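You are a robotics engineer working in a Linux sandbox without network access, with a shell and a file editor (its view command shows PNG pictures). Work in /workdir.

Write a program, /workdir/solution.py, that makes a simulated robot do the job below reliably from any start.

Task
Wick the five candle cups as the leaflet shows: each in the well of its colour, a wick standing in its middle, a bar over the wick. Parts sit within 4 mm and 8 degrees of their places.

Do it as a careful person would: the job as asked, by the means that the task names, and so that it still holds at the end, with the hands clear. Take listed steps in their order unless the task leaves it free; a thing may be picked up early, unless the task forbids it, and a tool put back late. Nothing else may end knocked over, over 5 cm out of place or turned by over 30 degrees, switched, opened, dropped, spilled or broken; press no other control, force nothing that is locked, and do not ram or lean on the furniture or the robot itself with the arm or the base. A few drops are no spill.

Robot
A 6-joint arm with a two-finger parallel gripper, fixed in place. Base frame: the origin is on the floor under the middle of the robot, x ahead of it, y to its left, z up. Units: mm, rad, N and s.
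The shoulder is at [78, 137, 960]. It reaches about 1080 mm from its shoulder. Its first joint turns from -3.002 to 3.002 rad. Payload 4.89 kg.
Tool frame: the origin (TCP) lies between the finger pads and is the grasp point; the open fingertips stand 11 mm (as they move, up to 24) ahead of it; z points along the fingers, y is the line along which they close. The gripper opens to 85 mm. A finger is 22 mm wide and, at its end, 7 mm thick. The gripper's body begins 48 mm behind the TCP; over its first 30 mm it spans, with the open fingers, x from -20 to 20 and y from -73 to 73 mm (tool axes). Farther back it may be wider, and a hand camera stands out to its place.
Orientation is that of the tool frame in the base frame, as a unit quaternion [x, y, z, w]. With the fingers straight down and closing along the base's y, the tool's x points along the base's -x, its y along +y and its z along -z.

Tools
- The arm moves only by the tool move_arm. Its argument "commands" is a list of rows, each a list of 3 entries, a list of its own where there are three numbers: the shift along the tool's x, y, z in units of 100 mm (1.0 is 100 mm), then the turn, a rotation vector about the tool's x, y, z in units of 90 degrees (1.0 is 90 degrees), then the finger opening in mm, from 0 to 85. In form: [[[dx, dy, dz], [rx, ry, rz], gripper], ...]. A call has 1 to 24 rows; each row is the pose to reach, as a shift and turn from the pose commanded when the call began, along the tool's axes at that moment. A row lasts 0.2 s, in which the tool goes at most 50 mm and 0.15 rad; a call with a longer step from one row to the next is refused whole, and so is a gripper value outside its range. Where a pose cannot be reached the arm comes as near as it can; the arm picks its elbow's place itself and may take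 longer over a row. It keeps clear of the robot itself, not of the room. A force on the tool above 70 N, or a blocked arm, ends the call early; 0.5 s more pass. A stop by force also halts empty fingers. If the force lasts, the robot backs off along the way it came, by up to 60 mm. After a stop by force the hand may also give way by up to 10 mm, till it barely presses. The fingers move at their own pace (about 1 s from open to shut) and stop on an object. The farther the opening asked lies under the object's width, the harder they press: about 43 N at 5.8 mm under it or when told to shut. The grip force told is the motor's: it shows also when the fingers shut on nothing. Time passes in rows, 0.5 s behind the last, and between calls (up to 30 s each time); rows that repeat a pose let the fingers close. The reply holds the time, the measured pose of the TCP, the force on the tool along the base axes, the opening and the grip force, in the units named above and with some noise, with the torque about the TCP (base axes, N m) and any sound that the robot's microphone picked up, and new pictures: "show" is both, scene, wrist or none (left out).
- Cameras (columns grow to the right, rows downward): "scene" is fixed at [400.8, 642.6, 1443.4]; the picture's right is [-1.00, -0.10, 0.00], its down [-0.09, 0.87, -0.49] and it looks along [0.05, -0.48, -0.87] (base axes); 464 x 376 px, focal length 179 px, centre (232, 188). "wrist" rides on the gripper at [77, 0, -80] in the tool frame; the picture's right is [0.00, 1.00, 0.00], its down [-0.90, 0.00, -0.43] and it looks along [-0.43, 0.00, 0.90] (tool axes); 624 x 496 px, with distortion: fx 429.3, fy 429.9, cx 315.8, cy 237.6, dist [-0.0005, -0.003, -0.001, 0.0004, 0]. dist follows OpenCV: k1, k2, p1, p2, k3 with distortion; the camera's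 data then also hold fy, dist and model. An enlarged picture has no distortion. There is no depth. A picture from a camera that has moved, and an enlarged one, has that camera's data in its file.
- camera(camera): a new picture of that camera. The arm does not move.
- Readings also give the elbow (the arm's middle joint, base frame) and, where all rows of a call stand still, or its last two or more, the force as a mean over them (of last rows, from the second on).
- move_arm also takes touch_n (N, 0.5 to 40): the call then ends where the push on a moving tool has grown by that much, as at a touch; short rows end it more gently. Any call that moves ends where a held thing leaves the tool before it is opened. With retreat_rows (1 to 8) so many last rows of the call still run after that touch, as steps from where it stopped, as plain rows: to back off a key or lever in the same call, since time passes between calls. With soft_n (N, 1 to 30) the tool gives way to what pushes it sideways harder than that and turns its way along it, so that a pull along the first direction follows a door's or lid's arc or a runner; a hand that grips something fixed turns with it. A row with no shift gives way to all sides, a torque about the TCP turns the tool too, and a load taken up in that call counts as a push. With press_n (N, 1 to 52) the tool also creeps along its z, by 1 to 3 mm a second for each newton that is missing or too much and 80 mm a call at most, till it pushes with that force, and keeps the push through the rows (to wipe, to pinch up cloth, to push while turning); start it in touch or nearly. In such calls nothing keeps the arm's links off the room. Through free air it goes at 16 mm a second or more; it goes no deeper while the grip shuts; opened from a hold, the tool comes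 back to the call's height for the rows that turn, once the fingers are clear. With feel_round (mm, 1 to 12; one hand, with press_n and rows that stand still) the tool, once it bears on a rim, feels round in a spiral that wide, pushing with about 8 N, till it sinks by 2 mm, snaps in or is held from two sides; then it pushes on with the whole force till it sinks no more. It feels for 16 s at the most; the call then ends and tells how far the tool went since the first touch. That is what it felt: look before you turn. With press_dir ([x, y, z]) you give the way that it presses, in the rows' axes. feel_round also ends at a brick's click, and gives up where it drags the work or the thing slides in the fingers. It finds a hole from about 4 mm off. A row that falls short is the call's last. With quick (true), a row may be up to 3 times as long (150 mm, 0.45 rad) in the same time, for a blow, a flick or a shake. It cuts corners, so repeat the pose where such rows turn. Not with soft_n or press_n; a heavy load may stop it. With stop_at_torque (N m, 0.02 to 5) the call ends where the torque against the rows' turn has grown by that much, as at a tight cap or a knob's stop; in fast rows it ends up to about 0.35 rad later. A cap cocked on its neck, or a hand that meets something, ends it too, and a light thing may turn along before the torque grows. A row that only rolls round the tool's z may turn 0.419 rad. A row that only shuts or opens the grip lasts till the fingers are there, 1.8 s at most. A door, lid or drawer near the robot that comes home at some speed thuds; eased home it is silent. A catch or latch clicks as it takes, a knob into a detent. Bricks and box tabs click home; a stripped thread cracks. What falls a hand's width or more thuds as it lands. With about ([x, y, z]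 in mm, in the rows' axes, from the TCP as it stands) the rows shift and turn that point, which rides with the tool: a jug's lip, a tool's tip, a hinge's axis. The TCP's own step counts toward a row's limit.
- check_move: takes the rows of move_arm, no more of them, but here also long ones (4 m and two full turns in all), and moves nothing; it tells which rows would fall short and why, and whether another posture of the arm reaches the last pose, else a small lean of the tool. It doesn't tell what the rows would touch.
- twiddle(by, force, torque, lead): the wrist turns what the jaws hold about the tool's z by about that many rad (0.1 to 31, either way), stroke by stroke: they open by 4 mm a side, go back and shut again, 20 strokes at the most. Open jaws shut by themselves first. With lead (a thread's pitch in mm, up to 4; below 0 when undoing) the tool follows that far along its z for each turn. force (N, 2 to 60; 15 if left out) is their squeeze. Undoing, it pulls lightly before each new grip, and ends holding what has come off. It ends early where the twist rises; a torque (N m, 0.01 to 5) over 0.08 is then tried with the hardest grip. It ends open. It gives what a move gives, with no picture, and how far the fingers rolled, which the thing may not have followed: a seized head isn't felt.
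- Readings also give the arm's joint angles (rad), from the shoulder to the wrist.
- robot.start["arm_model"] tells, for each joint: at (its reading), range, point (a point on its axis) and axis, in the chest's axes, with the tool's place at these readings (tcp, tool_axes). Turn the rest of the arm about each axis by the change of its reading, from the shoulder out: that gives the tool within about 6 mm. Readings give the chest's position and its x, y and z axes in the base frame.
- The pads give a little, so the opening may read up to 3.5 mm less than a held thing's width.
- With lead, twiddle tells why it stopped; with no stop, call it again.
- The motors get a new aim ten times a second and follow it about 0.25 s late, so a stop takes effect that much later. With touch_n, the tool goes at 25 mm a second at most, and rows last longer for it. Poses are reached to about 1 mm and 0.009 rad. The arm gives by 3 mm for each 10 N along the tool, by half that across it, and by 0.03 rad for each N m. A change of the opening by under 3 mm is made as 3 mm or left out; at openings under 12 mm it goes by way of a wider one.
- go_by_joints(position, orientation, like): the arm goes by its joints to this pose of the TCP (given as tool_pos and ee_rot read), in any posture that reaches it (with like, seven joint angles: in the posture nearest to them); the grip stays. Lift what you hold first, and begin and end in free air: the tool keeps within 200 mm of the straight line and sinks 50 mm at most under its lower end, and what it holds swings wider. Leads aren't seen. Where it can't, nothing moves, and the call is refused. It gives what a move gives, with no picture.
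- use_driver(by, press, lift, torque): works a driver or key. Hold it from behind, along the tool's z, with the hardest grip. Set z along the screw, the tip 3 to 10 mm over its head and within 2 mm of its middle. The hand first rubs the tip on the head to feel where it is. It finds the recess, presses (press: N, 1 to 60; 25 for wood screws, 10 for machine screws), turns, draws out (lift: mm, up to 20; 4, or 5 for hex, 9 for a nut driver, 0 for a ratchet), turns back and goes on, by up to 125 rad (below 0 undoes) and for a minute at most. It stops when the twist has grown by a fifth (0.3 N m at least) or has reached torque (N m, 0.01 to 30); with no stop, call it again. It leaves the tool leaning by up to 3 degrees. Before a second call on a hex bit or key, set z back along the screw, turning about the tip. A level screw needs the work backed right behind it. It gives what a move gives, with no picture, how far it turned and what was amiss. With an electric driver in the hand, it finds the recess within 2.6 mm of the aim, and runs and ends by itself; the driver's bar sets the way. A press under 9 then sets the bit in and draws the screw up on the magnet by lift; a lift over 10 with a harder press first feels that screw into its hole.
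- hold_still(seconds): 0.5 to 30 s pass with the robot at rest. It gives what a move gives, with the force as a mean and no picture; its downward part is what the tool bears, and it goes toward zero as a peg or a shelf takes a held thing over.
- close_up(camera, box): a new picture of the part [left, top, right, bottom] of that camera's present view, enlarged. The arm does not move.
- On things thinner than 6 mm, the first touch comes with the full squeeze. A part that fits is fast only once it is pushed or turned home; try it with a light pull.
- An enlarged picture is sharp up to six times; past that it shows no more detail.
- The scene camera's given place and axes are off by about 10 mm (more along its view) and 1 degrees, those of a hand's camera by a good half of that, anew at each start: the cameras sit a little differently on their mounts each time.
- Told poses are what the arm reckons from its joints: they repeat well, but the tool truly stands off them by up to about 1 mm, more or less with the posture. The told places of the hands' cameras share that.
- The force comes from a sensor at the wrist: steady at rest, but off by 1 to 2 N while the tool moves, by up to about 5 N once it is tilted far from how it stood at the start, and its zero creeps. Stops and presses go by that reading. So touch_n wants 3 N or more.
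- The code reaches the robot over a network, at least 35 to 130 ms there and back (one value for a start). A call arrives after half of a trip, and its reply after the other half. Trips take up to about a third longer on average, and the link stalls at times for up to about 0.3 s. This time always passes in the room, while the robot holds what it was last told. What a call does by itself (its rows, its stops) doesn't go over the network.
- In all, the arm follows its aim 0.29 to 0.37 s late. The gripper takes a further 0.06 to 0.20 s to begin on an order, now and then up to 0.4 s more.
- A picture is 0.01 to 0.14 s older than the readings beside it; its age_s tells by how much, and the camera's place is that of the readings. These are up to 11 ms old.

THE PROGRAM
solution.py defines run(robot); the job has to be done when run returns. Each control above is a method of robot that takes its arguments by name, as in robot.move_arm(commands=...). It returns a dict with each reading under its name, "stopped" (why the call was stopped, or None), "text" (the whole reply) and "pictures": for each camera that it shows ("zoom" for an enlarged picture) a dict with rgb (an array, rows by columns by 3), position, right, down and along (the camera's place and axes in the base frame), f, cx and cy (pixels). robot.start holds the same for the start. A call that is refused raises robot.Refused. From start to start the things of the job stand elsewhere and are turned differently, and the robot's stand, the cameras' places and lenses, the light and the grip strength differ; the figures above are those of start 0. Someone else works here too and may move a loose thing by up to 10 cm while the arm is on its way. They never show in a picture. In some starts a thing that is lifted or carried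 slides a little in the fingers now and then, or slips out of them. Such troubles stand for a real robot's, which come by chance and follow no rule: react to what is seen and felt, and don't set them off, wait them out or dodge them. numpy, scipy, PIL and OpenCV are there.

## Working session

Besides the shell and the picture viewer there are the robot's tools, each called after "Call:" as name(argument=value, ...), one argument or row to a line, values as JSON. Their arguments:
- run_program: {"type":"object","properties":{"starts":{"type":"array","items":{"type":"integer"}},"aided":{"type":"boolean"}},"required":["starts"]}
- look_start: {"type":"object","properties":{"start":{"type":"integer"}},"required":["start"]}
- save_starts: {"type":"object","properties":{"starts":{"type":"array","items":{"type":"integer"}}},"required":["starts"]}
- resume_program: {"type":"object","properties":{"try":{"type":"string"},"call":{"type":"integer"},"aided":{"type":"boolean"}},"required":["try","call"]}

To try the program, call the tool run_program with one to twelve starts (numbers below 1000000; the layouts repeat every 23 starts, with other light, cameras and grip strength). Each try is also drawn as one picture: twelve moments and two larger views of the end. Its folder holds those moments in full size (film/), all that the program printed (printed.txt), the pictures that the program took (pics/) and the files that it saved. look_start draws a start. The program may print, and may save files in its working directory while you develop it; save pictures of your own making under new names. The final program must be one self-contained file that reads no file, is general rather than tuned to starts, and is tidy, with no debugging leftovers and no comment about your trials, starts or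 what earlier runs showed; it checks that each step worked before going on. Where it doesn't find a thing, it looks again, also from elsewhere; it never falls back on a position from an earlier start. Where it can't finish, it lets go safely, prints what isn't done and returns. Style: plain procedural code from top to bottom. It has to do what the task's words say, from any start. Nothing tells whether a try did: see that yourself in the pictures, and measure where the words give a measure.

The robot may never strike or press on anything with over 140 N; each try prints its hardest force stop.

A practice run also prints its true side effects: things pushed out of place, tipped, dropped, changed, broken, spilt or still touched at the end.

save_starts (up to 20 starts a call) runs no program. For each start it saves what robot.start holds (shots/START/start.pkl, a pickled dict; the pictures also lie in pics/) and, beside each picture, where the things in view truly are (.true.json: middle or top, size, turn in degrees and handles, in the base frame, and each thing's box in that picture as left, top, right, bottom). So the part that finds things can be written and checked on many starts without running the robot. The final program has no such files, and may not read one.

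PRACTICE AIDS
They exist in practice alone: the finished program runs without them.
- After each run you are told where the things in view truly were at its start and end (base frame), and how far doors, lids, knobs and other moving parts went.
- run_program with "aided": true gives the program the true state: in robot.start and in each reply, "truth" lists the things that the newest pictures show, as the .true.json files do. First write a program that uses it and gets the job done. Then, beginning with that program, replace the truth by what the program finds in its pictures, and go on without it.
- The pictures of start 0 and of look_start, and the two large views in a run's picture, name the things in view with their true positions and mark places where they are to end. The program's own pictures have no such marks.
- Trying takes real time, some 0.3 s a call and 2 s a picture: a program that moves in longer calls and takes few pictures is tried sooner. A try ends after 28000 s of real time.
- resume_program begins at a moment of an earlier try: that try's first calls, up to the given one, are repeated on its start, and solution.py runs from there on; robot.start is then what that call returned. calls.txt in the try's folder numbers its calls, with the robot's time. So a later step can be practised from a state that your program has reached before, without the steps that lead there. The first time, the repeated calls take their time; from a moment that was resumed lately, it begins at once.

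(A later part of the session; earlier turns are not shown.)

```bash
cd /workdir; cat src/e_plan.py src/f_look.py
```

```text
# ---------------------------------------------------------------- choosing how to take and set down a part

def grip(base, tip, pitch, width, cost, skew=0):
    """Holds in a part's frame: the fingertips' middle at `tip`, the hand pitched about the closing line.

    A skewed hold comes down rolled about the part's x; the closing fingers then turn the part true.
    """
    pose = base @ shift(*tip) @ pointing_down(0, pitch) @ shift(0, 0, -fingertip(width))
    return [Record(pose=pose, approach=turn(X, skew) @ pose, width=width, opening=min(width + play, 85),
                   cost=cost + extra) for play, extra in ((18, 0), (9, 6))]


def bar_grips(pitch, sine, cosine):
    """Holds by the ends, across the width and across the thickness."""
    holds, pointing, sideways = [], -np.array([sine, 0, cosine]), np.array([-cosine, 0, sine])
    for (overlap, cost), x in itertools.product(((8.5, 4), (6.5, 10)), (0, 6, -6)):
        depth = overlap - 8 * abs(sine) - 6 * abs(cosine)
        holds += grip(turn(Z, 90), depth * pointing + x * sideways, pitch, 66, cost + abs(x))
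    for x in (0, 16, -16) if abs(pitch) <= 45 else ():
        tip = np.array((x, 0, (-2.5 if pitch else -0.8) + 11 * abs(sine)))
        holds += grip(np.eye(4), tip, pitch, 16, abs(x) / 3)
        for sign in (1, -1):
            holds += grip(np.eye(4), tip - Z, pitch, 16, 15 + abs(x) / 3, skew=15 * sign)
            holds += grip(np.eye(4), tip - 2 * Z, pitch, 16, 25 + abs(x) / 3, skew=30 * sign)
            holds += grip(shift(0, 0, 2) @ turn(X, 90 * sign), tip, pitch, 8, 15 + abs(x) / 3)
    return holds


@lru_cache(maxsize=None)
def grips(kind):
    holds = []
    for pitch in (0, 15, -15, 25, -25, 35, -35, 45, -45, 60, -60, 90, -90, 120, -120, 135, -135, 150, -150, 180):
        sine, cosine = np.sin(np.radians(pitch)), np.cos(np.radians(pitch))
        if kind == "bar":
            holds += bar_grips(pitch, sine, cosine)
        if kind == "cup":
            holds += grip(np.eye(4), (-10 * sine, 0, 3.5 * cosine), pitch, 52, 0)
        if kind == "wick" and abs(pitch) <= 35:
            holds += grip(np.eye(4), 25 * Z, pitch, 3.5, 0)
        if kind == "wick" and -90 <= pitch <= -25:
            holds += grip(np.eye(4), (4.3 - 11 * cosine, 0, -2), pitch, 3.5, 10)
    return sorted(holds, key=lambda hold: hold.cost + (lean(hold.pose) / 15) ** 2)


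def turned(kind, pose):
    """The poses that look the same as this one."""
    return [pose @ turn(Z, yaw) for yaw in range(0, 360, 180 if kind == "bar" else 10)]


def easiest(world, bodies, poses, hand, hold, bound):
    """Among (cost, pose) of a part, the one that is easiest for the hand at `hand` in the part's frame."""
    options = []
    for extra, pose in poses:
        tool = pose @ hand
        cost = extra + (lean(tool) / 10) ** 2
        if cost < bound and lean(tool) < 67 and abs(tool[2, 1]) < 0.65:
            spare = min(reach_left(world, tool), reach_left(world, backed_off(tool, 125)))
            roll = roll_of(world, tool)
            if spare > 8 and abs(roll) < ROLL_LIMIT:
                options.append((cost + max(0, 40 - spare) / 5 + 0.6 * abs(roll + 0.5), len(options), pose))
    best = bound, None
    for cost, _, pose in sorted(options):
        tight = 0
        for height, gap in ((0, hold.opening), (0, hold.width), (25, hold.opening), (55, hold.opening)):
            if cost + tight < best[0]:
                tight = max(tight, crowding(world, bodies, backed_off(pose @ hand, height), gap))
        if cost + tight < best[0]:
            best = cost + tight, pose
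    return best


def seat(world, kind, well):
    """Where a part of this kind belongs at a well."""
    if kind == "cup":
        return world.jig @ shift(*WELLS[well]) @ shift(0, 0, 27.5 - WELL_DEPTH)
    cup = seat(world, "cup", well)
    return cup @ shift(0, 0, CUP_FLOOR + 12.5) if kind == "wick" else cup @ shift(0, 0, 29.5) @ turn(Z, 90)


def seated(world, kind, well):
    """The part that sits rightly at this well, or None."""
    place = seat(world, kind, well)
    for part in world.parts:
        if part.kind == kind and distance(part.pose, place) < 3.5 and angle(part.pose[:3, 2], Z) < 6:
            skew = angle(part.pose[:3, 0], place[:3, 0]) if kind == "bar" else 0
            if min(skew, 180 - skew) < 6 and (kind != "cup" or part.colour == well):
                return part
    return None


def resting(world, kind, spot, attitude):
    """The pose of a part in this attitude a little above a spot on the board."""
    pose = world.board @ shift(*spot) @ attitude
    return shift(0, 0, world.board[2, 3] - extent(kind, pose)[0] + (4 if kind == "bar" else 1)) @ pose


def free_spot(world, part):
    """The spot on the board that is farthest from all else, where a part can be set down for a new hold."""
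    spots, bodies = grid(range(-240, 121, 30), (-85, -55, -25), [0]), obstacles(world, part)
    points = carry(world.board, spots + 15 * Z)
    free = np.min([gap_to(body, points) for body in bodies], axis=0)
    return spots[np.argmax(np.minimum(free, 130) - 0.03 * norm(points - part.pose[:3, 3], axis=1))]


def destinations(world, part, well):
    """Where a part may be brought, the best first: to its seat, upright on the board, lying on the board.

    Each is given as the well (or None), the poses with their costs, and the solids around them.
    """
    kind = part.kind
    if well is not None:
        place, under = seat(world, kind, well), [seated(world, other, well) for other in KINDS[:KINDS.index(kind)]]
        rim = [solid(seat(world, "cup", well), (0, 0, 27.5), 26, wall=3.7, margin=0.3, comfort=0)] if under else []
        yield (well, [(0, pose) for pose in turned(kind, place)],
               close_to(obstacles(world, part, *under), place[:3, 3], 380) + rim)
    spot = free_spot(world, part)
    bodies = close_to(obstacles(world, part), carry(world.board, spot), 380)
    tilts = [(0, turn(X, 0))] + {"bar": [(6, turn(X, 25)), (6, turn(X, -25))],
                                 "cup": [(12, turn(Y, 15)), (12, turn(Y, -15))], "wick": []}[kind]
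    headings = (90, 270, 60, 120, 240, 300, 0, 180) if kind == "bar" else range(0, 360, 30)
    yield None, [(cost, resting(world, kind, spot, turn(Z, yaw) @ tilt))
                 for cost, tilt in tilts for yaw in headings], bodies
    over = {"bar": [turn(Z, 90) @ turn(X, 90), turn(Z, 90) @ turn(X, -90)],
            "cup": [turn(Y, 90), turn(Y, -90)], "wick": [turn(Y, 96), turn(Y, -96)]}[kind]
    yield None, [(0, resting(world, kind, spot, turn(Z, yaw) @ lying)) for lying in over for yaw in (0, 180)], bodies


def plan_pick(world, part, well):
    """The easiest hold that brings a part to a well, or else to where it is easier to take; or None."""
    here = close_to(obstacles(world, part), part.pose[:3, 3], 380)
    start = part.pose if part.kind == "bar" else about_axis(part.pose[:3, 3], part.pose[:3, 2])
    starts = [(0, pose) for pose in turned(part.kind, start)]
    for target, goals, there in destinations(world, part, well):
        best = Record(cost=150, hold=None)
        for hold in grips(part.kind):
            put_cost, goal = easiest(world, there, goals, hold.pose, hold, best.cost - hold.cost)
            if goal is not None:
                cost, pose = easiest(world, here, starts, hold.approach, hold, best.cost - hold.cost - put_cost)
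                if pose is not None:
                    best = Record(cost=hold.cost + put_cost + cost, hold=hold, tool=pose @ hold.approach,
                                  goal=goal, well=target)
        if best.hold:
            return best
    return None


def plan_put(world, well):
    """The well (or None) and the pose to bring the held part to, as it now sits in the hand."""
    for target, goals, there in destinations(world, world.held, well):
        _, goal = easiest(world, there, goals, inv(world.in_hand), world.hold, 150)
        if goal is not None:
            return target, goal
    return None, None

# ---------------------------------------------------------------- looking around

# Places on the board to look at (x, y), each with the hand's yaw and pitch.
SURVEY = [(-290, -20, 150, 0), (-280, -60, 100, 20), (-130, -150, 125, 10), (-30, -100, 75, 20),
          (180, -190, 110, 10), (260, -150, 60, 10), (300, 40, 40, 0), (330, 80, 85, 0), (300, -10, 125, 0)]
WIDER_SURVEY = [(420, 100, 60, 0), (450, -40, 100, 0), (430, -150, 40, 0), (300, -280, 70, 10), (150, -280, 30, 10),
                (0, -280, 100, 10), (-150, -260, 60, 10), (-320, -220, 130, 10), (-400, -60, 120, 0),
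                (-360, 100, 100, 0), (-280, 90, 135, 0), (-100, 20, 60, 0), (120, 0, 110, 0), (260, 120, 70, 0)]
JIG_VIEWS = [(-70, 100, 130, 0), (70, 100, 125, 0), (70, 100, 50, 0), (-70, 100, 55, 0)]


def hide_held(world, view):
    """Mark the pixels that the held part covers."""
    if world.held and world.held.kind != "wick":
        pixels = project(view, carry(view.tool @ world.in_hand, EDGES[world.held.kind][:, :3]))
        cover = cv2.fillConvexPoly(np.zeros_like(view.free), cv2.convexHull(np.int32(pixels)), 1)
        view.free = view.free & (1 - cv2.dilate(cover, np.ones((7, 7), np.uint8)))


def look(world, places, away=350, height=10):
    """Views of places on the board; the hand leans out where it couldn't reach otherwise."""
    views = []
    if not world.held:
        world.opening = 85
    for x, y, yaw, pitch in places:
        target = shift(*carry(world.board, (x, y, height)))
        for leaning in range(pitch, -45, -10):
            tool = target @ pointing_down(yaw, leaning) @ shift(*-(CAMERA_PLACE + away * CAMERA_AXES[:, 2]))
            if (reach_left(world, tool) > 20 and abs(roll_of(world, tool)) < ROLL_LIMIT
                    and crowding(world, surroundings(world), tool, 85) < np.inf):
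                views.append(travel(world, aloft(world, tool), picture=True))
                hide_held(world, views[-1])
                break
    return views


def refit(world, views, kind, pose, *ignored, reach=4, least=1):
    """A part's pose in these views, close to the one expected, and its score."""
    views = screened(views, obstacles(world, *ignored), pose[:3, 3])
    guesses = [pose] + [pose @ turn(X, roll) for roll in (10, -10) if kind == "bar"]
    offsets = grid(span(reach, 1), span(reach, 1), [0] if len(views) == 1 else [-2, 0, 2])
    slack = (3, 3, 0.2 if len(views) == 1 else 3, 0.1, 0.1, 0.1)
    pose, mark = best_fit(views, kind, guesses, offsets, 1.5, least=least, slack=slack)
    return settled(world, kind, pose), mark


def tipped(wick, degrees, yaw=0):
    """A wick's pose, tipped about its tab toward this heading in its own frame."""
    return wick @ shift(0, 0, -40) @ turn(Z, yaw) @ turn(Y, degrees) @ turn(Z, -yaw) @ shift(0, 0, 40)


def refit_in_cup(world, view, cup, *ignored):
    """The pose and the score of a wick that stands or leans in a cup at this pose."""
    upright = shift(*cup[:3, 3] + (CUP_FLOOR + 12.5) * Z)
    guesses = [upright] + [shift(0, 0, tilt / 6) @ tipped(upright, tilt, yaw)
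                           for tilt in (3, 6, 9, 13) for yaw in range(0, 360, 30)]
    views = screened([view], obstacles(world, *ignored), upright[:3, 3])
    return best_fit(views, "wick", guesses, grid(span(2, 1), span(2, 1), [0]), 1.5, tries=6,
                    slack=(2, 2, 0.1, 0.05, 0.05, 0.05))


def update_jig(world, views):
    """Follow the jig if it has been moved."""
    views = screened(views_of(views, world.jig[:3, 3]), obstacles(world)[1:], world.jig[:3, 3], 200)
    if len(views) < 2 or score(views, "jig", world.jig, least=2) > 0.4:
        return
    guesses = [world.jig @ turn(Z, yaw) for yaw in span(20, 2)]
    pose, mark = best_fit(views, "jig", guesses, grid(span(110, 5), span(110, 5), [0]), 3, least=2, slack=FLAT)
    if mark > 0.45:
        world.jig = pose


def take_stock(world, views):
    """Bring the list of parts up to date with these views."""
    update_jig(world, views)
    for kind in KINDS:
        for part in [part for part in world.parts if part.kind == kind]:
            near = views_of(views, part.pose[:3, 3])
            hidden = screened(near, obstacles(world, part), part.pose[:3, 3])
            if sum(agreement(view, kind, part.pose) is not None for view in hidden) >= 2:
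                pose, mark = refit(world, near, kind, part.pose, part, least=2)
                log('stock', kind, part.pose[:3, 3], '->', pose[:3, 3], 'tilt %.1f mark %.2f' % (angle(pose[:3, 2], Z), mark), quiet=mark > 0.6 and distance(pose, part.pose) < 1.5) #D
                part.pose, part.mark = pose, mark
                if mark < ACCEPT[kind]:
                    forget(world, part)
        if sum(part.kind == kind for part in world.parts + [world.held] if part) < len(WELLS):
            add_parts(world, views, kind)
    dbg_stock(world, views) #D


def look_around(world, point):
    """Take stock of what lies around a point, from three sides."""
    x, y, _ = carry(inv(world.board), point)
    outward = heading(point - world.shoulder)
    take_stock(world, look(world, [(x, y, outward + yaw, pitch) for yaw, pitch in ((-40, 0), (0, 10), (40, 0))]))


def find_workplace(world):
    """Find the jig and the board, and how the camera sits on the hand; gives the views taken."""
    world.opening = 85
    for x, y in ((170, 480), (400, 420), (-60, 480), (170, 600), (170, 330)):
        tool = shift(*world.shoulder + (x, y, 150)) @ pointing_down(90, 5)
        first = move_freely(world, swing(world, world.tool, tool), picture=True)
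        jig = spot_jig(first)
        if jig is None:
            continue
        world.jig, world.board = jig, facing_robot(jig) @ shift(0, -100, -JIG_SIZE[2])
        views = [first] + look(world, [(0, 60, 30, 0), (0, 60, 150, 0)])
        world.mount, world.jig = calibrate(views, jig)
        if score(views, "jig", world.jig) < 0.5:
            world.mount = np.eye(4)
            continue
        world.board = find_board(views, world.jig)
        views += look(world, SURVEY)
        world.mount, world.jig = calibrate(views, world.jig)
        world.board = find_board(views, world.jig)
        world.colours = label_colours(views, world.jig)
        log('jig', world.jig[:3, 3], heading(world.jig[:3, 0]), 'board', world.board[:3, 3], heading(world.board[:3, 0]), 'mount', world.mount[:3, 3]) #D
        return views
    return None
```

```bash
cd /workdir; cat src/g_job.py src/z_debug.py; cat tmp/build.py tmp/ed.py tmp/dev.py tmp/mk.py
```

```text
# ---------------------------------------------------------------- taking and setting down

# How far over its seat a part is held for the look before it goes in, and how far over it begins to go in.
LOOK_HEIGHT = {"cup": 58, "wick": 66, "bar": 52}
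ENTRY_HEIGHT = {"cup": WELL_DEPTH, "wick": 48, "bar": CUP_FLOOR + 25}


def pick(world, part, well):
    """Take a part, with a hold that suits its way to the well."""
    for _ in range(3):
        plan = plan_pick(world, part, well)
        if plan is None:
            raise Trouble(f"no way to hold a {part.kind}")
        log('pick', part.kind, part.pose[:3, 3], 'tilt %d -> well' % angle(part.pose[:3, 2], Z), plan.well, 'cost %d grip %d/%d lean %d' % (plan.cost, plan.hold.width, plan.hold.opening, lean(plan.tool))) #D
        world.opening = plan.hold.opening
        rise = extent(part.kind, part.pose)[1] + 16 - underside(world, plan.tool)
        view = travel(world, backed_off(plan.tool, rise), picture=True)
        pose, mark = refit(world, [view], part.kind, part.pose, part)
        dbg(world, 'pick', view, part.kind, pose, mark, part.pose) #D
        if mark < ACCEPT[part.kind]:
            raise Trouble(f"a {part.kind} isn't where it was")
        change = twist_of(inv(part.pose) @ pose)
        tool, part.pose = pose @ inv(part.pose) @ plan.tool, pose
        if norm(change[:3]) < 2.5 and norm(change[3:]) < 0.08:
            break
    missed = feel_down(world, [backed_off(tool, rise - 6), tool], 4)
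    if missed > 2.5:
        raise Trouble(f"the fingers met something on their way to a {part.kind}")
    if world.reply["stopped"]:
        move(world, [shift(0, 0, 1) @ world.tool])
    set_opening(world, plan.hold.width - 7)
    log('  grip missed %.1f gap %.1f force %.0f' % (missed, world.gap, world.reply["grasp_force"]), world.reply["stopped"]) #D
    if not -4.5 < world.gap - plan.hold.width < 3:
        set_opening(world, plan.hold.opening)
        raise Trouble(f"the fingers didn't close on a {part.kind}")
    forget(world, part)
    error = (inv(world.tool) @ tool)[:3, 3]
    world.held, world.hold, world.in_hand = part, plan.hold, shift(error[0], 0, error[2]) @ inv(plan.hold.pose)
    return plan.well


def measure_hold(world, view):
    """Find the held part between the fingers; tell whether it sits about as it was thought to."""
    kind, expected = world.held.kind, view.tool @ world.in_hand
    pivot = view.tool @ shift(0, 0, fingertip(world.gap) - 7)
    for pitches, reach in (((0,), 4), (span(48, 6), 14)):
        guesses = [pivot @ turn(Y, pitch) @ inv(pivot) @ expected for pitch in pitches]
        offsets = grid(span(reach, 1), [0], span(reach, 1)) @ view.tool[:3, :3].T
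        pose, mark = best_fit([view], kind, guesses, offsets, 2, slack=(2, 2, 2, 0.05, 0.05, 0.05))
        if mark > 0.6:
            break
    if kind == "wick" and reach == 4:
        steady = fit([view], kind, expected, slack=(1, 1, 0.3, 0.02, 0.02, 0.02))
        if distance(steady, expected) < 1.5 and score([view], kind, steady) > mark - 0.04:
            pose = steady
    dbg(world, 'hold', view, kind, pose, mark, expected) #D
    if mark < 0.4:
        let_go(world)
        raise Trouble(f"the {kind} isn't in the hand")
    world.in_hand = inv(view.tool) @ pose
    change = twist_of(inv(expected) @ pose)
    return norm(change[:3]) < 3.5 and norm(change[3:]) < 0.09


def measure_entry(world, view, well):
    """Where the held part has to go in at a well, and where it has to end: two level shifts from its seat."""
    kind = world.held.kind
    hide_held(world, view)
    place = seat(world, kind, well)
    if kind == "cup":
        views = screened([view], obstacles(world)[1:], place[:3, 3], 200)
        jig, mark = best_fit(views, "jig", [world.jig], grid(span(4, 1), span(4, 1), [0]), 1.5, slack=FLAT)
        entry = end = carry(jig, WELLS[well])
        dbg(world, 'jig', views[0], 'jig', jig, mark, world.jig) #D
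    else:
        views = screened([view], obstacles(world, seated(world, "cup", well)), place[:3, 3])
        cup, mark = best_fit(views, "cup", [seat(world, "cup", well)], grid(span(4, 1), span(4, 1), [0]), 1.5,
                             slack=FLAT)
        dbg(world, 'target', views[0], 'cup', cup, mark, seat(world, "cup", well)) #D
        entry = end = cup[:3, 3]
    if kind == "bar":
        wick, wick_mark = refit_in_cup(world, view, cup, seated(world, "wick", well))
        dbg(world, 'target', view, 'wick', wick, wick_mark, seated(world, "wick", well).pose) #D
        entry, mark = carry(wick, 40 * Z), min(mark, wick_mark)
    if mark < 0.35:
        raise Trouble(f"the place for the {kind} isn't as it was")
    return [shift(*(point - place[:3, 3])[:2], 0) for point in (entry, end)]


def let_go(world):
    if world.held:
        world.held = None
        set_opening(world, world.hold.opening)


def insert(world, view, well, goal):
    """Lower the held part into its seat, and tell whether it got there.

    A wick comes down tipped and a little short, and then slides until the tab's low edge meets the wall
    of the recess in the cup's floor.
    """
    kind, hand = world.held.kind, inv(world.in_hand)
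    entry, end = [offset @ goal @ shift(-1.7 if kind == "wick" else 0, 0, 0) @ hand
                  for offset in measure_entry(world, view, well)]
    move_freely(world, [shift(0, 0, LOOK_HEIGHT[kind] - 6) @ entry, shift(0, 0, ENTRY_HEIGHT[kind] + 10) @ entry], step=25)
    path = [shift(0, 0, ENTRY_HEIGHT[kind] - 8) @ entry, shift(0, 0, -3) @ end]
    missed = feel_down(world, path, 8 if kind == "cup" else 3) - 3
    log('  put missed %.1f' % missed, 'off', (world.tool[:3, 3] - path[-1][:3, 3])[:2], 'force', world.reply['force'], short(world.reply["stopped"])) #D
    if missed > (5 if kind == "wick" else 2.5):
        move(world, [shift(0, 0, LOOK_HEIGHT[kind] - missed) @ world.tool], step=20)
        return False
    if kind == "wick":
        home = shift(*3.7 * goal[:2, 0], missed) @ end
        move(world, [home, home], step=1.5, touch_n=4)
        log('  slid off', (world.tool[:3, 3] - home[:3, 3]), 'force', world.reply['force'], short(world.reply["stopped"])) #D
    return True


def put(world, well):
    """Set the held part into its seat at a well, or else onto the board, and see how it came to rest."""
    part, kind = world.held, world.held.kind
    for _ in range(5):
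        target, goal = plan_put(world, well)
        if goal is None:
            raise Trouble(f"no way to set down the {kind}")
        if kind == "wick" and target is not None:
            goal = tipped(goal, 8)
        hover = shift(0, 0, 25 if target is None else LOOK_HEIGHT[kind]) @ goal
        if kind == "bar" and target is not None:
            toward_camera = (goal @ inv(world.in_hand))[:3, 0] @ goal[:3, 1]
            hover = hover @ shift(0, -np.copysign(15, toward_camera), 0)
        view = travel(world, hover @ inv(world.in_hand), picture=True)
        if not measure_hold(world, view):
            continue
        if target is None:
            feel_down(world, [shift(0, 0, -6) @ goal @ inv(world.in_hand)], 3)
            break
        if insert(world, view, target, goal):
            break
    else:
        raise Trouble(f"the {kind} doesn't go into its place")
    part.pose = world.tool @ world.in_hand if target is None else seat(world, kind, target)
    let_go(world)
    world.parts.append(part)
    rise = extent(kind, part.pose)[1] + (45 if kind == "bar" else 25) - underside(world, world.tool)
    view = move_freely(world, [backed_off(world.tool, 8), backed_off(world.tool, rise)], step=30, picture=True)
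    if target is not None:
        if kind == "wick":
            pose, mark = refit_in_cup(world, view, seat(world, "cup", target), part)
        else:
            pose, mark = refit(world, [view], kind, part.pose, part)
        dbg(world, 'left', view, kind, pose, mark, part.pose) #D
        part.pose = pose
        if mark > ACCEPT[kind] and seated(world, kind, target):
            return
    look_around(world, part.pose[:3, 3])


# ---------------------------------------------------------------- the job

def open_wells(world, kind):
    """The wells that are ready for a part of this kind and don't have it yet."""
    before = KINDS[:KINDS.index(kind)]
    return [well for well in range(len(WELLS))
            if not seated(world, kind, well) and all(seated(world, other, well) for other in before)]


def next_part(world, kind):
    """A loose part of this kind and its well: upright and high-lying ones first, far wells first."""
    wells = sorted(open_wells(world, kind), key=lambda well: carry(inv(world.board) @ world.jig, WELLS[well])[0])
    done = [seated(world, kind, well) for well in range(len(WELLS))]
    loose = [part for part in world.parts if part.kind == kind and part.failures < 6
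             and not any(part is other for other in done) and (kind != "cup" or part.colour in wells)]
    if not loose or not wells:
        return None, None
    if kind == "cup":
        part = min(loose, key=lambda part: (part.failures, wells.index(part.colour)))
        return part, part.colour
    return min(loose, key=lambda part: (part.failures, distance(part.pose, world.jig) - 10 * part.pose[2, 3])), wells[0]


def recover(world, place):
    """After a trouble: back off, and look at what lies around the place."""
    if world.held and (world.gap < world.hold.width - 4.5 or "left" in (world.reply["stopped"] or "")):
        let_go(world)
    move(world, [aloft(world, world.tool)], step=25)
    look_around(world, place)


def do_step(world, kind):
    """Bring one part of this kind a step nearer to its seat; False if there is none to be had."""
    part, well = (world.held, world.well) if world.held else next_part(world, kind)
    if part is None:
        return False
    try:
        if not world.held:
            world.well = pick(world, part, well)
        put(world, world.well)
    except Trouble as trouble:
        print(f"Looking again: {trouble}")
        log('TROUBLE', world.tool[:3, 3], trouble) #D
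        part.failures += 1
        if part.failures > 2:
            world.well = None
        recover(world, world.tool[:3, 3] if world.held or world.reply["stopped"] else part.pose[:3, 3])
    return True


def undone(world):
    return [(kind, well) for kind in KINDS for well in range(len(WELLS)) if not seated(world, kind, well)]


def do_job(world):
    for _ in range(3):
        for kind in KINDS:
            searches = 0
            for _ in range(25):
                if not world.held and not open_wells(world, kind):
                    break
                if not do_step(world, kind):
                    if searches == 3:
                        break
                    take_stock(world, look(world, WIDER_SURVEY if searches == 1 else SURVEY + JIG_VIEWS))
                    searches += 1
            if open_wells(world, kind) or kind != "cup":
                take_stock(world, look(world, JIG_VIEWS, away=290, height=70))
        if not undone(world):
            return


def run(robot):
    start = robot.start
    world = Record(robot=robot, offset=np.zeros(3), mount=np.eye(4), opening=85, parts=[], held=None, jig=None,
                   shoulder=np.add(start["chest position"], start["arm_model"]["point"][0]))
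    take_reply(world, start)
    dbg_begin(world) #D
    try:
        views = find_workplace(world)
        if views is None:
            print("Not done: the jig wasn't found.")
            return
        take_stock(world, views)
        do_job(world)
    except (Trouble, robot.Refused) as trouble:
        print(f"Stopped: {trouble}")
    for kind, well in undone(world):
        print(f"Not done: the {kind} at well {well + 1}.")
    dbg_end(world) #D

import pickle, time
np.set_printoptions(precision=1, suppress=True, linewidth=200)
CAP = 750
DBG = Record(world=None, n=0, file=None, calls=0)
NAMES = {'cup': 'candle cup', 'wick': 'tabbed wick', 'bar': 'centring bar', 'jig': 'pouring jig'}
def short(s): return None if s is None else s[:40]
def log(*a, quiet=False):
    if DBG.world is None: return
    print('%4d %5.0fs' % (DBG.calls, DBG.world.reply['t']), *a, file=DBG.file, flush=True)
def dbg_begin(world):
    DBG.world = world; DBG.file = open('log.txt', 'w'); robot = world.robot
    class Counting:
        def __getattr__(self, name):
            f = getattr(robot, name)
            if name in ('start', 'Refused'): return f
            def g(*a, **k):
                DBG.calls += 1
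                if world.reply['t'] > CAP: log('CAP'); raise SystemError('cap')
                r = f(*a, **k)
                if r.get('stopped') and 'as much as was asked' not in r['stopped']: log('STOP', r['stopped'], r['tool_pos'], r['finger_gap'])
                return r
            return g
    world.robot = Counting()
def truth_err(world, kind, pose):
    T = [t for t in world.reply.get('truth') or [] if t['name'] == NAMES[kind]]
    if not T: return ''
    t = min(T, key=lambda t: norm(pose[:3, 3] - t['centre']))
    return 'vs truth %s tilt %.0f/%s' % (pose[:3, 3] - t['centre'], angle(pose[:3, 2], Z), t.get('tilt'))
def picture_of(view, items):
    im = np.uint8(np.clip(view.rgb, 0, 255))[:, :, ::-1].copy(); im[view.free == 0] = im[view.free == 0] // 4 * 3
    for kind, pose, colour in items:
        for u in drawn(view, kind, pose)[1]:
            if abs(u).max() < 2000: cv2.circle(im, tuple(np.int32(u * 16)), 12, colour, -1, cv2.LINE_AA, 4)
    return im
def keep(view):
    d = dict(vars(view)); d['rgb'] = cv2.imencode('.png', DBG.world.reply['pictures']['wrist']['rgb'])[1]; d['pic'] = {k: v for k, v in DBG.world.reply['pictures']['wrist'].items() if k != 'rgb'}; d['mount'] = DBG.world.mount; d['free'] = cv2.imencode('.png', view.free)[1]; d['spread'] = {}; d.pop('ridge', None); d.pop('tensor'); return d
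def dbg(world, name, view, kind, pose, mark, before):
    ch = twist_of(inv(before) @ pose)
    log('   ', name, kind, 'mark %.2f' % mark, 'd', pose[:3, 3] - before[:3, 3], 'rot', np.degrees(ch[3:]), truth_err(world, kind, pose))
    cv2.imwrite('d%04d_%s_%s.jpg' % (DBG.calls, name, kind), picture_of(view, [(kind, pose, (0, 0, 255))]))
    pickle.dump(dict(view=keep(view), kind=kind, pose=pose, before=before, truth=world.reply.get('truth'), jig=world.jig), open('d%04d_%s_%s.pkl' % (DBG.calls, name, kind), 'wb'))
def dbg_stock(world, views):
    log('parts:', ' '.join('%s%s(%d,%d,%d t%d %.2f)' % (p.kind[0], '' if p.colour is None else p.colour, *p.pose[:3, 3], angle(p.pose[:3, 2], Z), p.mark) for p in world.parts))
    ims = [picture_of(v, [(p.kind, p.pose, (0, 0, 255)) for p in world.parts]) for v in views]
    while len(ims) % 3: ims.append(0 * ims[0])
    cv2.imwrite('d%04d_stock.jpg' % DBG.calls, np.vstack([np.hstack(ims[k:k + 3]) for k in range(0, len(ims), 3)]))
    dbg_state(world)
def dbg_state(world):
    pickle.dump({k: v for k, v in vars(world).items() if k not in ('robot', 'reply')}, open('s%04d.pkl' % DBG.calls, 'wb'))
def dbg_end(world):
    log('END undone', undone(world), 'cpu %.0f' % time.process_time()); print('end t=%.0f' % world.reply['t'], 'undone', undone(world))
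import glob,sys
final=len(sys.argv)>1
out=''
for f in sorted(glob.glob('/workdir/src/*.py')):
    if final and 'z_debug' in f: continue
    s=open(f).read()
    if final: s=''.join(l for l in s.splitlines(True) if not l.rstrip().endswith('#D'))
    out+=('\n' if out else '')+s
open('/workdir/solution.py','w').write(out)
compile(out,'solution.py','exec'); print(len(out.splitlines()),'lines')
def sub(path,*pairs):
    path='/workdir/src/'+path
    s=open(path).read()
    for a,b in pairs:
        assert a in s,(path,a)
        s=s.replace(a,b)
    open(path,'w').write(s)
import sys,glob,pickle,time,json
import numpy as np, cv2
for f in sorted(glob.glob('/workdir/src/[a-z]_*.py')): exec(compile(open(f).read(),f,'exec'))
np.set_printoptions(precision=1,suppress=True,linewidth=170)
def toolof(o): return frame(Rotation.from_quat(o['ee_rot']).as_matrix(),o['tool_pos'])
def vof(o,mount=np.eye(4)): return make_view(o['pictures']['wrist'],o['finger_gap'],mount)
def overlay(v,items,sc=1,crop=None):
    im=np.uint8(np.clip(v.rgb,0,255))[:,:,::-1].copy(); im[v.free==0]=im[v.free==0]//4*3
    im=cv2.resize(im,None,fx=sc,fy=sc,interpolation=cv2.INTER_CUBIC)
    for kind,pose in items:
        for u in drawn(v,kind,pose)[1]:
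            if abs(u).max()<2000: cv2.circle(im,tuple(np.int32(((u+.5)*sc-.5)*16)),int(16*(1 if sc>1 else .7)),(0,0,255),-1,cv2.LINE_AA,4)
    if crop:
        c=np.int32(project(v,crop[0][:3,3])*sc); im=cv2.getRectSubPix(im,(crop[1],crop[1]),(float(c[0]),float(c[1])))
    return im
def sheet(ims,cols,out='/workdir/tmp/x1.png'):
    ims=list(ims)
    while len(ims)%cols: ims.append(np.zeros_like(ims[0]))
    cv2.imwrite(out,np.vstack([np.hstack(ims[k:k+cols]) for k in range(0,len(ims),cols)]))
import cv2,sys,glob,numpy as np
fs=[f for p in sys.argv[2:] for f in sorted(glob.glob(p))]; cols=int(sys.argv[1])
ims=[cv2.putText(cv2.resize(cv2.imread(f),(624,496)),f.split('/')[-1][:-4],(5,15),0,.5,(0,255,255),1) for f in fs]
while len(ims)%cols: ims.append(0*ims[0])
cv2.imwrite('/workdir/tmp/x1.png',np.vstack([np.hstack(ims[k:k+cols]) for k in range(0,len(ims),cols)]))
```

```bash
cd /workdir; grep -v ' stock \|parts:' runs/010_start14/log.txt | cut -c1-175 | tail -n 130
```

```text
  64   184s   grip missed -0.2 gap 3.1 force 24 None
  65   189s     hold wick mark 0.89 d [-0.1  0.4  0.1] rot [ 0.  -0.7 -0. ] vs truth [ 1.  -0.8  0.1] tilt 7/7
  65   189s     target cup mark 0.66 d [-0.5  0.2  0. ] rot [0. 0. 0.] vs truth [ 0.7 -0.3 -0. ] tilt 0/0
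  67   194s   put missed 1.5 off [-0.3  0.4] force [1.0, -0.1, 1.8] stopped in row 4: the force on the tool 
  68   195s   slid off [-0.3 -0.8 -0.4] force [2.0, -0.2, 1.7] None
  70   198s     left wick mark 0.88 d [-1.   0.3  0. ] rot [0.4 0.1 0.1] vs truth [ 1.3 -0.2 -0. ] tilt 0/0
  70   198s pick wick [346.  456.2 789.4] tilt 0 -> well 2 cost 0 grip 3/21 lean 0
  71   202s     pick wick mark 0.88 d [-0.2  0.1  0. ] rot [0.  0.  0.1] vs truth [ 0.8 -0.8  0.4] tilt 0/0
  73   206s   grip missed 0.0 gap 3.1 force 23 None
  74   206s STOP stopped in row 5: the held thing left the tool; the commanded pose is now the measured one [341.8, 460.5, 950.8] 0.0
  74   207s TROUBLE [342.1 460.  951.1] stopped in row 5: the held thing left the tool; the commanded pose is now the measured one
  79   217s pick wick [347.9 457.4 789.4] tilt 0 -> well 2 cost 0 grip 3/21 lean 0
  80   223s     pick wick mark 0.86 d [-0.1  0.3  0. ] rot [ 0.  0. -0.] vs truth [ 0.8 -0.3  0.4] tilt 0/0
  82   226s   grip missed -0.1 gap 3.1 force 24 None
  83   230s     hold wick mark 0.89 d [0.  0.2 0. ] rot [-0.  -0.4 -0. ] vs truth [ 0.8 -1.   0.9] tilt 7/8
  83   230s     target cup mark 0.68 d [0.5 0.2 0. ] rot [ 0.  0. -0.] vs truth [ 0.8 -0.4 -0. ] tilt 0/0
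  85   235s   put missed 1.4 off [0.2 0.4] force [1.0, 0.1, 1.0] stopped in row 4: the force on the tool 
  86   237s   slid off [ 0.6 -0.4 -0.2] force [1.4, -0.3, 1.0] None
  88   240s     left wick mark 0.83 d [0.7 0.9 0. ] rot [0.7 0.1 0.1] vs truth [ 0.9  0.3 -0. ] tilt 1/0
  88   240s pick wick [406.1 455.9 789.4] tilt 0 -> well 3 cost 0 grip 3/21 lean 0
  89   244s     pick wick mark 0.84 d [-0.2  0.4  0. ] rot [0. 0. 0.] vs truth [ 0.9 -0.7  0.4] tilt 0/0
  91   247s   grip missed 0.3 gap 3.1 force 23 None
  92   247s STOP stopped in row 5: the held thing left the tool; the commanded pose is now the measured one [388.9, 475.6, 951.8] 0.0
  92   249s TROUBLE [389.4 475.3 951.6] stopped in row 5: the held thing left the tool; the commanded pose is now the measured one
  97   259s pick wick [404.1 453.9 789.4] tilt 0 -> well 3 cost 0 grip 3/21 lean 0
  98   265s     pick wick mark 0.87 d [0.  0.4 0. ] rot [0.  0.  0.1] vs truth [ 1.1 -0.7  0.4] tilt 0/0
 100   268s   grip missed -0.7 gap 3.1 force 23 None
 101   272s     hold wick mark 0.88 d [ 0.1 -0.4  0. ] rot [ 0. -0. -0.] vs truth [ 1.  -0.5  0. ] tilt 8/8
 101   272s     target cup mark 0.63 d [0.5 0.2 0. ] rot [0. 0. 0.] vs truth [ 0.7 -0.4 -0. ] tilt 0/0
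 103   277s   put missed 1.4 off [-0.2  0.1] force [0.9, 0.3, 1.8] stopped in row 4: the force on the tool 
 104   278s   slid off [ 0.2 -0.5  0. ] force [1.2, 0.0, 1.1] None
 106   281s     left wick mark 0.85 d [0.1 1.6 0. ] rot [0.6 0.  0. ] vs truth [ 0.3  0.  -0. ] tilt 1/0
 106   281s pick wick [183.4 397.5 780.4] tilt 0 -> well 4 cost 0 grip 3/21 lean 0
 107   285s     pick wick mark 0.89 d [-0.5 -0.1  0. ] rot [ 0.  0. -0.] vs truth [ 0.9 -0.5  0.4] tilt 0/0
 109   288s   grip missed -0.2 gap 3.1 force 23 None
 110   288s STOP stopped in row 4: the held thing left the tool; the commanded pose is now the measured one [182.5, 398.2, 950.0] 0.0
 110   290s TROUBLE [183.3 397.9 949.7] stopped in row 4: the held thing left the tool; the commanded pose is now the measured one
 115   298s pick wick [183.3 396.8 780.4] tilt 0 -> well 4 cost 0 grip 3/21 lean 0
 116   303s     pick wick mark 0.85 d [-0.2  1.   0. ] rot [ 0.  0. -0.] vs truth [ 1.2 -0.2  0.4] tilt 0/0
 118   307s   grip missed 0.3 gap 3.1 force 23 None
 119   311s     hold wick mark 0.81 d [0.  0.6 0. ] rot [ 0.  -0.5 -0. ] vs truth [ 1.  -0.5  0.4] tilt 7/7
 119   311s     target cup mark 0.77 d [ 0.  -0.2  0. ] rot [ 0.  0. -0.] vs truth [ 0.3 -0.8 -0. ] tilt 0/0
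 121   315s   put missed 1.3 off [0.2 0.5] force [1.0, -0.4, 1.5] stopped in row 4: the force on the tool 
 122   317s   slid off [-0.1 -0.2  0. ] force [1.3, 0.0, 0.4] None
 124   320s     left wick mark 0.82 d [0.1 1.8 0. ] rot [ 1.4 -0.2  0. ] vs truth [ 1.3  0.1 -0. ] tilt 1/0
 128   330s pick bar [356.2 619.5 762.2] tilt 0 -> well 0 cost 2 grip 16/34 lean 0
 129   334s     pick bar mark 0.68 d [ 0.2 -0.8  0.1] rot [-5.8 -0.4 -0.1] vs truth [ 1.4 -1.3 -0.7] tilt 5/0
 129   334s pick bar [356.4 618.7 762.3] tilt 5 -> well 0 cost 3 grip 16/34 lean 5
 130   337s     pick bar mark 0.70 d [-0.1  0.6  0.1] rot [ 3.1  0.2 -0.2] vs truth [ 1.3 -0.6 -0.6] tilt 2/0
 132   341s   grip missed -0.4 gap 16.0 force 28 None
 133   347s     hold bar mark 0.74 d [-0.1 -0.5  0.7] rot [1.6 0.6 0.2] vs truth [ 1.  -0.3  0.4] tilt 2/2
 133   347s     target cup mark 0.61 d [-0.2 -0.9 -0. ] rot [ 0. -0.  0.] vs truth [ 1.  -0.3 -0. ] tilt 0/0
 133   347s     target wick mark 0.95 d [-0.1  0.7  0. ] rot [-3.3 -0.7  0. ] vs truth [0.9 1.  0.4] tilt 3/0
 135   351s   put missed 0.7 off [0.1 0.2] force [0.3, 0.1, 1.3] stopped in row 3: the force on the tool 
 137   354s     left bar mark 0.76 d [-0.5 -0.3  0.1] rot [ 0.9 -0.2 -0.3] vs truth [ 0.8 -0.7 -0.4] tilt 1/0
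 137   354s pick bar [342.  699.4 757.2] tilt 89 -> well None cost 28 grip 8/17 lean 0
 139   366s     pick bar mark 0.83 d [-0.   0.   0.1] rot [-0.7  0.1 -0.1] vs truth [ 1.  -0.6  0.3] tilt 90/90
 141   369s   grip missed 0.2 gap 8.2 force 28 None
 143   376s     hold bar mark 0.00 d [-0.2  5.4  0.9] rot [  0.3  -0.6 -11.4] vs truth [1.  5.7 1.3] tilt 90/90
 144   377s TROUBLE [137.9 484.  809.9] the bar isn't in the hand
 148   386s pick bar [286.2 562.3 754.8] tilt 1 -> well 1 cost 0 grip 16/34 lean 1
 149   397s     pick bar mark 0.74 d [-0.2  0.2  0. ] rot [ 2.2 -1.3  0.3] vs truth [ 1.1 -0.5 -0.2] tilt 1/0
 151   401s   grip missed 0.1 gap 16.0 force 28 None
 152   405s     hold bar mark 0.69 d [ 0.1 -0.2 -1.1] rot [-0.3  0.5 -0.2] vs truth [ 0.4 -0.1 -0.7] tilt 1/1
 152   405s     target cup mark 0.69 d [-0.3  0.5  0. ] rot [0. 0. 0.] vs truth [ 0.9  0.1 -0. ] tilt 0/0
 152   405s     target wick mark 0.90 d [-0.5  1.7  0.1] rot [ 2.8  0.5 -0.1] vs truth [0.8 1.4 0.4] tilt 3/0
 154   409s   put missed 0.1 off [-0.3 -0. ] force [0.7, -0.1, 1.1] stopped in row 3: the force on the tool 
 156   412s     left bar mark 0.78 d [0.1 0.4 0. ] rot [-4.6 -0.6  0.1] vs truth [ 1.3 -0.1 -0.5] tilt 5/0
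 156   412s pick bar [482.9 592.2 763. ] tilt 12 -> well 2 cost 6 grip 66/84 lean 12
 157   416s     pick bar mark 0.72 d [ 0.9 -0.5 -0.2] rot [ 3.8 -1.  -0.2] vs truth [ 0.8 -1.2  1.8] tilt 11/11
 159   421s   grip missed -0.5 gap 66.0 force 27 None
 161   428s     hold bar mark 0.80 d [-1.1  0.1 -2.9] rot [-0.9 -0.1 -0.1] vs truth [ 0.4 -0.  -1.1] tilt 1/0
 161   428s     target cup mark 0.72 d [0.4 0.3 0. ] rot [ 0.  0. -0.] vs truth [ 0.6 -0.3 -0. ] tilt 0/0
 161   428s     target wick mark 0.93 d [-1.  -0.  -0.1] rot [-0.4 -2.  -0. ] vs truth [ 0.1 -0.3  0.4] tilt 2/0
 163   432s   put missed 0.4 off [-0.5  0.7] force [-0.1, 0.1, 1.0] stopped in row 3: the force on the tool 
 165   435s     left bar mark 0.86 d [0.3 1.  0. ] rot [-1.1 -0.9 -0.2] vs truth [ 0.5 -0.6 -0.5] tilt 1/0
 165   435s pick bar [461.4 731.1 751.8] tilt 10 -> well 3 cost 4 grip 16/34 lean 10
 167   442s     pick bar mark 0.73 d [-0.4  0.3 -0. ] rot [1.4 0.6 0.3] vs truth [ 0.  -0.6 -0.2] tilt 10/11
 169   446s   grip missed -0.2 gap 16.0 force 20 None
 170   450s     hold bar mark 0.73 d [ 0.  -0.1 -0. ] rot [-0.3  1.5  0.2] vs truth [ 0.5 -0.1  0.4] tilt 2/1
 170   450s     target cup mark 0.67 d [0.3 0.9 0. ] rot [ 0. -0. -0.] vs truth [ 0.5  0.3 -0. ] tilt 0/0
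 170   450s     target wick mark 0.94 d [ 0.3  0.5 -2. ] rot [ 0.  -0.4 -0.2] vs truth [ 0.4  0.5 -0. ] tilt 1/0
 172   454s   put missed 1.0 off [0.3 0.7] force [0.9, -0.2, 0.4] stopped in row 3: the force on the tool 
 174   457s     left bar mark 0.82 d [0.1 2.  0. ] rot [-0.2 -0.3  0.2] vs truth [ 0.3 -0.6 -0.5] tilt 0/0
 187   492s pick bar [138.9 500.4 756.5] tilt 89 -> well 4 cost 45 grip 66/84 lean 44
 188   517s     pick bar mark 0.73 d [-0.7 -0.2  0.1] rot [ 3.7  0.3 -1.8] vs truth [ 0.2 -0.8 -0.4] tilt 93/90
 190   521s   grip missed 0.5 gap 66.0 force 27 None
 192   528s     hold bar mark 0.74 d [ 1.6 -0.   0.7] rot [2.9 0.3 1.7] vs truth [ 1.9 -0.1 -0. ] tilt 3/3
 192   528s     target cup mark 0.62 d [-0.3  0.4 -0. ] rot [ 0. -0.  0.] vs truth [-0.  -0.3 -0. ] tilt 0/0
 192   528s     target wick mark 0.91 d [-1.6  0.1 -0.2] rot [-0.5 -3.7 -0.1] vs truth [-0.2 -0.6  0.4] tilt 4/0
 194   532s   put missed 0.7 off [-0.4 -0.5] force [-0.8, 0.0, 1.9] stopped in row 3: the force on the tool 
 196   536s     left bar mark 0.85 d [-2.2 -0.3  0.2] rot [0.4 0.3 0.2] vs truth [ 0.  -0.9 -0.3] tilt 0/0
 200   547s pick wick [178.4 692.5 814.5] tilt 0 -> well None cost 0 grip 3/21 lean 0
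 201   556s     pick wick mark 0.57 d [-0. -2.  0.] rot [0.  0.  0.1] vs truth [ 0.4 -2.6  5.5] tilt 0/0
 203   559s   grip missed 0.2 gap 3.1 force 23 None
 204   563s     hold wick mark 0.63 d [  0.    4.2 -12.1] rot [ -0.9 -17.   -0.1] vs truth [ 0.7  1.5 -6.8] tilt 17/0
 205   566s     hold wick mark 0.64 d [0.1 1.  0. ] rot [ 0.1 -0.5 -0. ] vs truth [ 1.   0.5 -7.2] tilt 0/17
 211   579s pick wick [ 31.2 695.8 808. ] tilt 0 -> well 1 cost 2 grip 3/21 lean 0
 212   582s     pick wick mark 0.00 d [-3.  -0.2  0. ] rot [-0.5  1.7  0.2] vs truth [-3.8  3.6 -1. ] tilt 1/0
 212   582s TROUBLE [ 30.3 694.5 887.6] a wick isn't where it was
 216   591s pick wick [111.9 694.7 810.6] tilt 9 -> well 2 cost 4 grip 3/21 lean 9
 217   605s     pick wick mark 0.64 d [-0.4  0.8  0. ] rot [-1.  -0.1  0.1] vs truth [5.6 3.5 1.6] tilt 9/0
 219   609s   grip missed 0.1 gap 3.1 force 23 None
 220   613s     hold wick mark 0.60 d [  0.3   0.  -11.4] rot [ -0.7 -17.5  -0.1] vs truth [  0.3   5.3 -12.4] tilt 9/17
 221   615s     hold wick mark 0.60 d [ 1.  -2.8 -2.8] rot [-0.1  1.8  0. ] vs truth [  1.4  -1.  -16.4] tilt 10/34
 222   617s     hold wick mark 0.67 d [ -1.9   5.2 -10. ] rot [ -0.  -24.3  -0.4] vs truth [ -1.5   4.3 -26.1] tilt 16/33
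 223   620s     hold wick mark 0.66 d [-3.7  3.8 -1.6] rot [-1.  1. -0.] vs truth [  1.7  -0.1 -27.3] tilt 9/57
 224   623s     hold wick mark 0.67 d [ 0.2 -0.2  0. ] rot [-0.1 -0.5  0. ] vs truth [  1.8  -1.1 -27.3] tilt 8/56
 224   623s     target cup mark 0.59 d [1.  0.1 0. ] rot [-0.  0. -0.] vs truth [ 1.3 -0.5 -0. ] tilt 0/0
 226   627s   put missed -1.9 off [-0.1 -0.4] force [1.8, -0.6, 4.4] None
 227   629s   slid off [-0.2  0.1 -0.3] force [2.9, 0.0, 2.8] None
 229   631s     left wick mark 0.86 d [ 1.8 -1.2  0.8] rot [3.3 5.  0.1] vs truth [  9.   -8.8 -12.3] tilt 6/97
 229   631s pick wick [160.4 494.8 780.1] tilt 0 -> well 3 cost 0 grip 3/21 lean 0
 230   636s     pick wick mark 0.70 d [ 4.6 -3.2 -0. ] rot [ 0.3  0.2 -0. ] vs truth [ 1.   3.6 -8.9] tilt 1/0
 230   636s pick wick [165.  491.6 780.1] tilt 0 -> well 3 cost 0 grip 3/21 lean 0
 231   638s     pick wick mark 0.74 d [ 0.3  1.9 -0. ] rot [-0.1  0.3 -0. ] vs truth [ 1.3  5.4 -8.9] tilt 0/0
 233   642s   grip missed -0.1 gap 3.1 force 23 None
 234   645s     hold wick mark 0.49 d [  0.7  -2.2 -10.6] rot [ -0.7 -22.2  -0.1] vs truth [  0.6   1.3 -20.6] tilt 15/8
 235   645s STOP stopped in row 8: the arm was blocked; the commanded pose is now the measured one [172.2, 726.7, 957.2] 3.1
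 235   647s TROUBLE [172.9 726.4 957.1] stopped in row 8: the arm was blocked; the commanded pose is now the measured one
 240   657s STOP stopped in row 7: the arm was blocked; the commanded pose is now the measured one [173.0, 725.8, 957.3] 3.1
 240   673s TROUBLE [173.7 725.2 956.9] stopped in row 7: the arm was blocked; the commanded pose is now the measured one
 245   683s STOP stopped in row 7: the force on the tool passed its limit at 70 N (the readings are from after the stop); the commanded pose is now the measured one [172.5, 72
 245   695s TROUBLE [173.  723.9 957.1] stopped in row 7: the force on the tool passed its limit at 70 N (the readings are from after the stop); the commanded pose is now the 
 250   719s     hold wick mark 0.68 d [ 0.   2.4 -4.4] rot [-0.2  1.4 -0. ] vs truth [  0.7  -1.2 -24.1] tilt 1/22
 251   722s     hold wick mark 0.67 d [ 0.   0.8 -0. ] rot [ 0.1  1.  -0. ] vs truth [  1.2   0.5 -24.6] tilt 1/21
 257   735s pick wick [169.  676.2 809.2] tilt 35 -> well 2 cost 7 grip 3/21 lean 20
 258   752s     pick wick mark 0.31 d [-3.3 -4.   0. ] rot [-1.5 -0.4  0.2] vs truth [ 66.7 -26.8 -12.8] tilt 35/97
 258   752s TROUBLE [154.2 657.5 883.7] a wick isn't where it was
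 259   752s CAP
```

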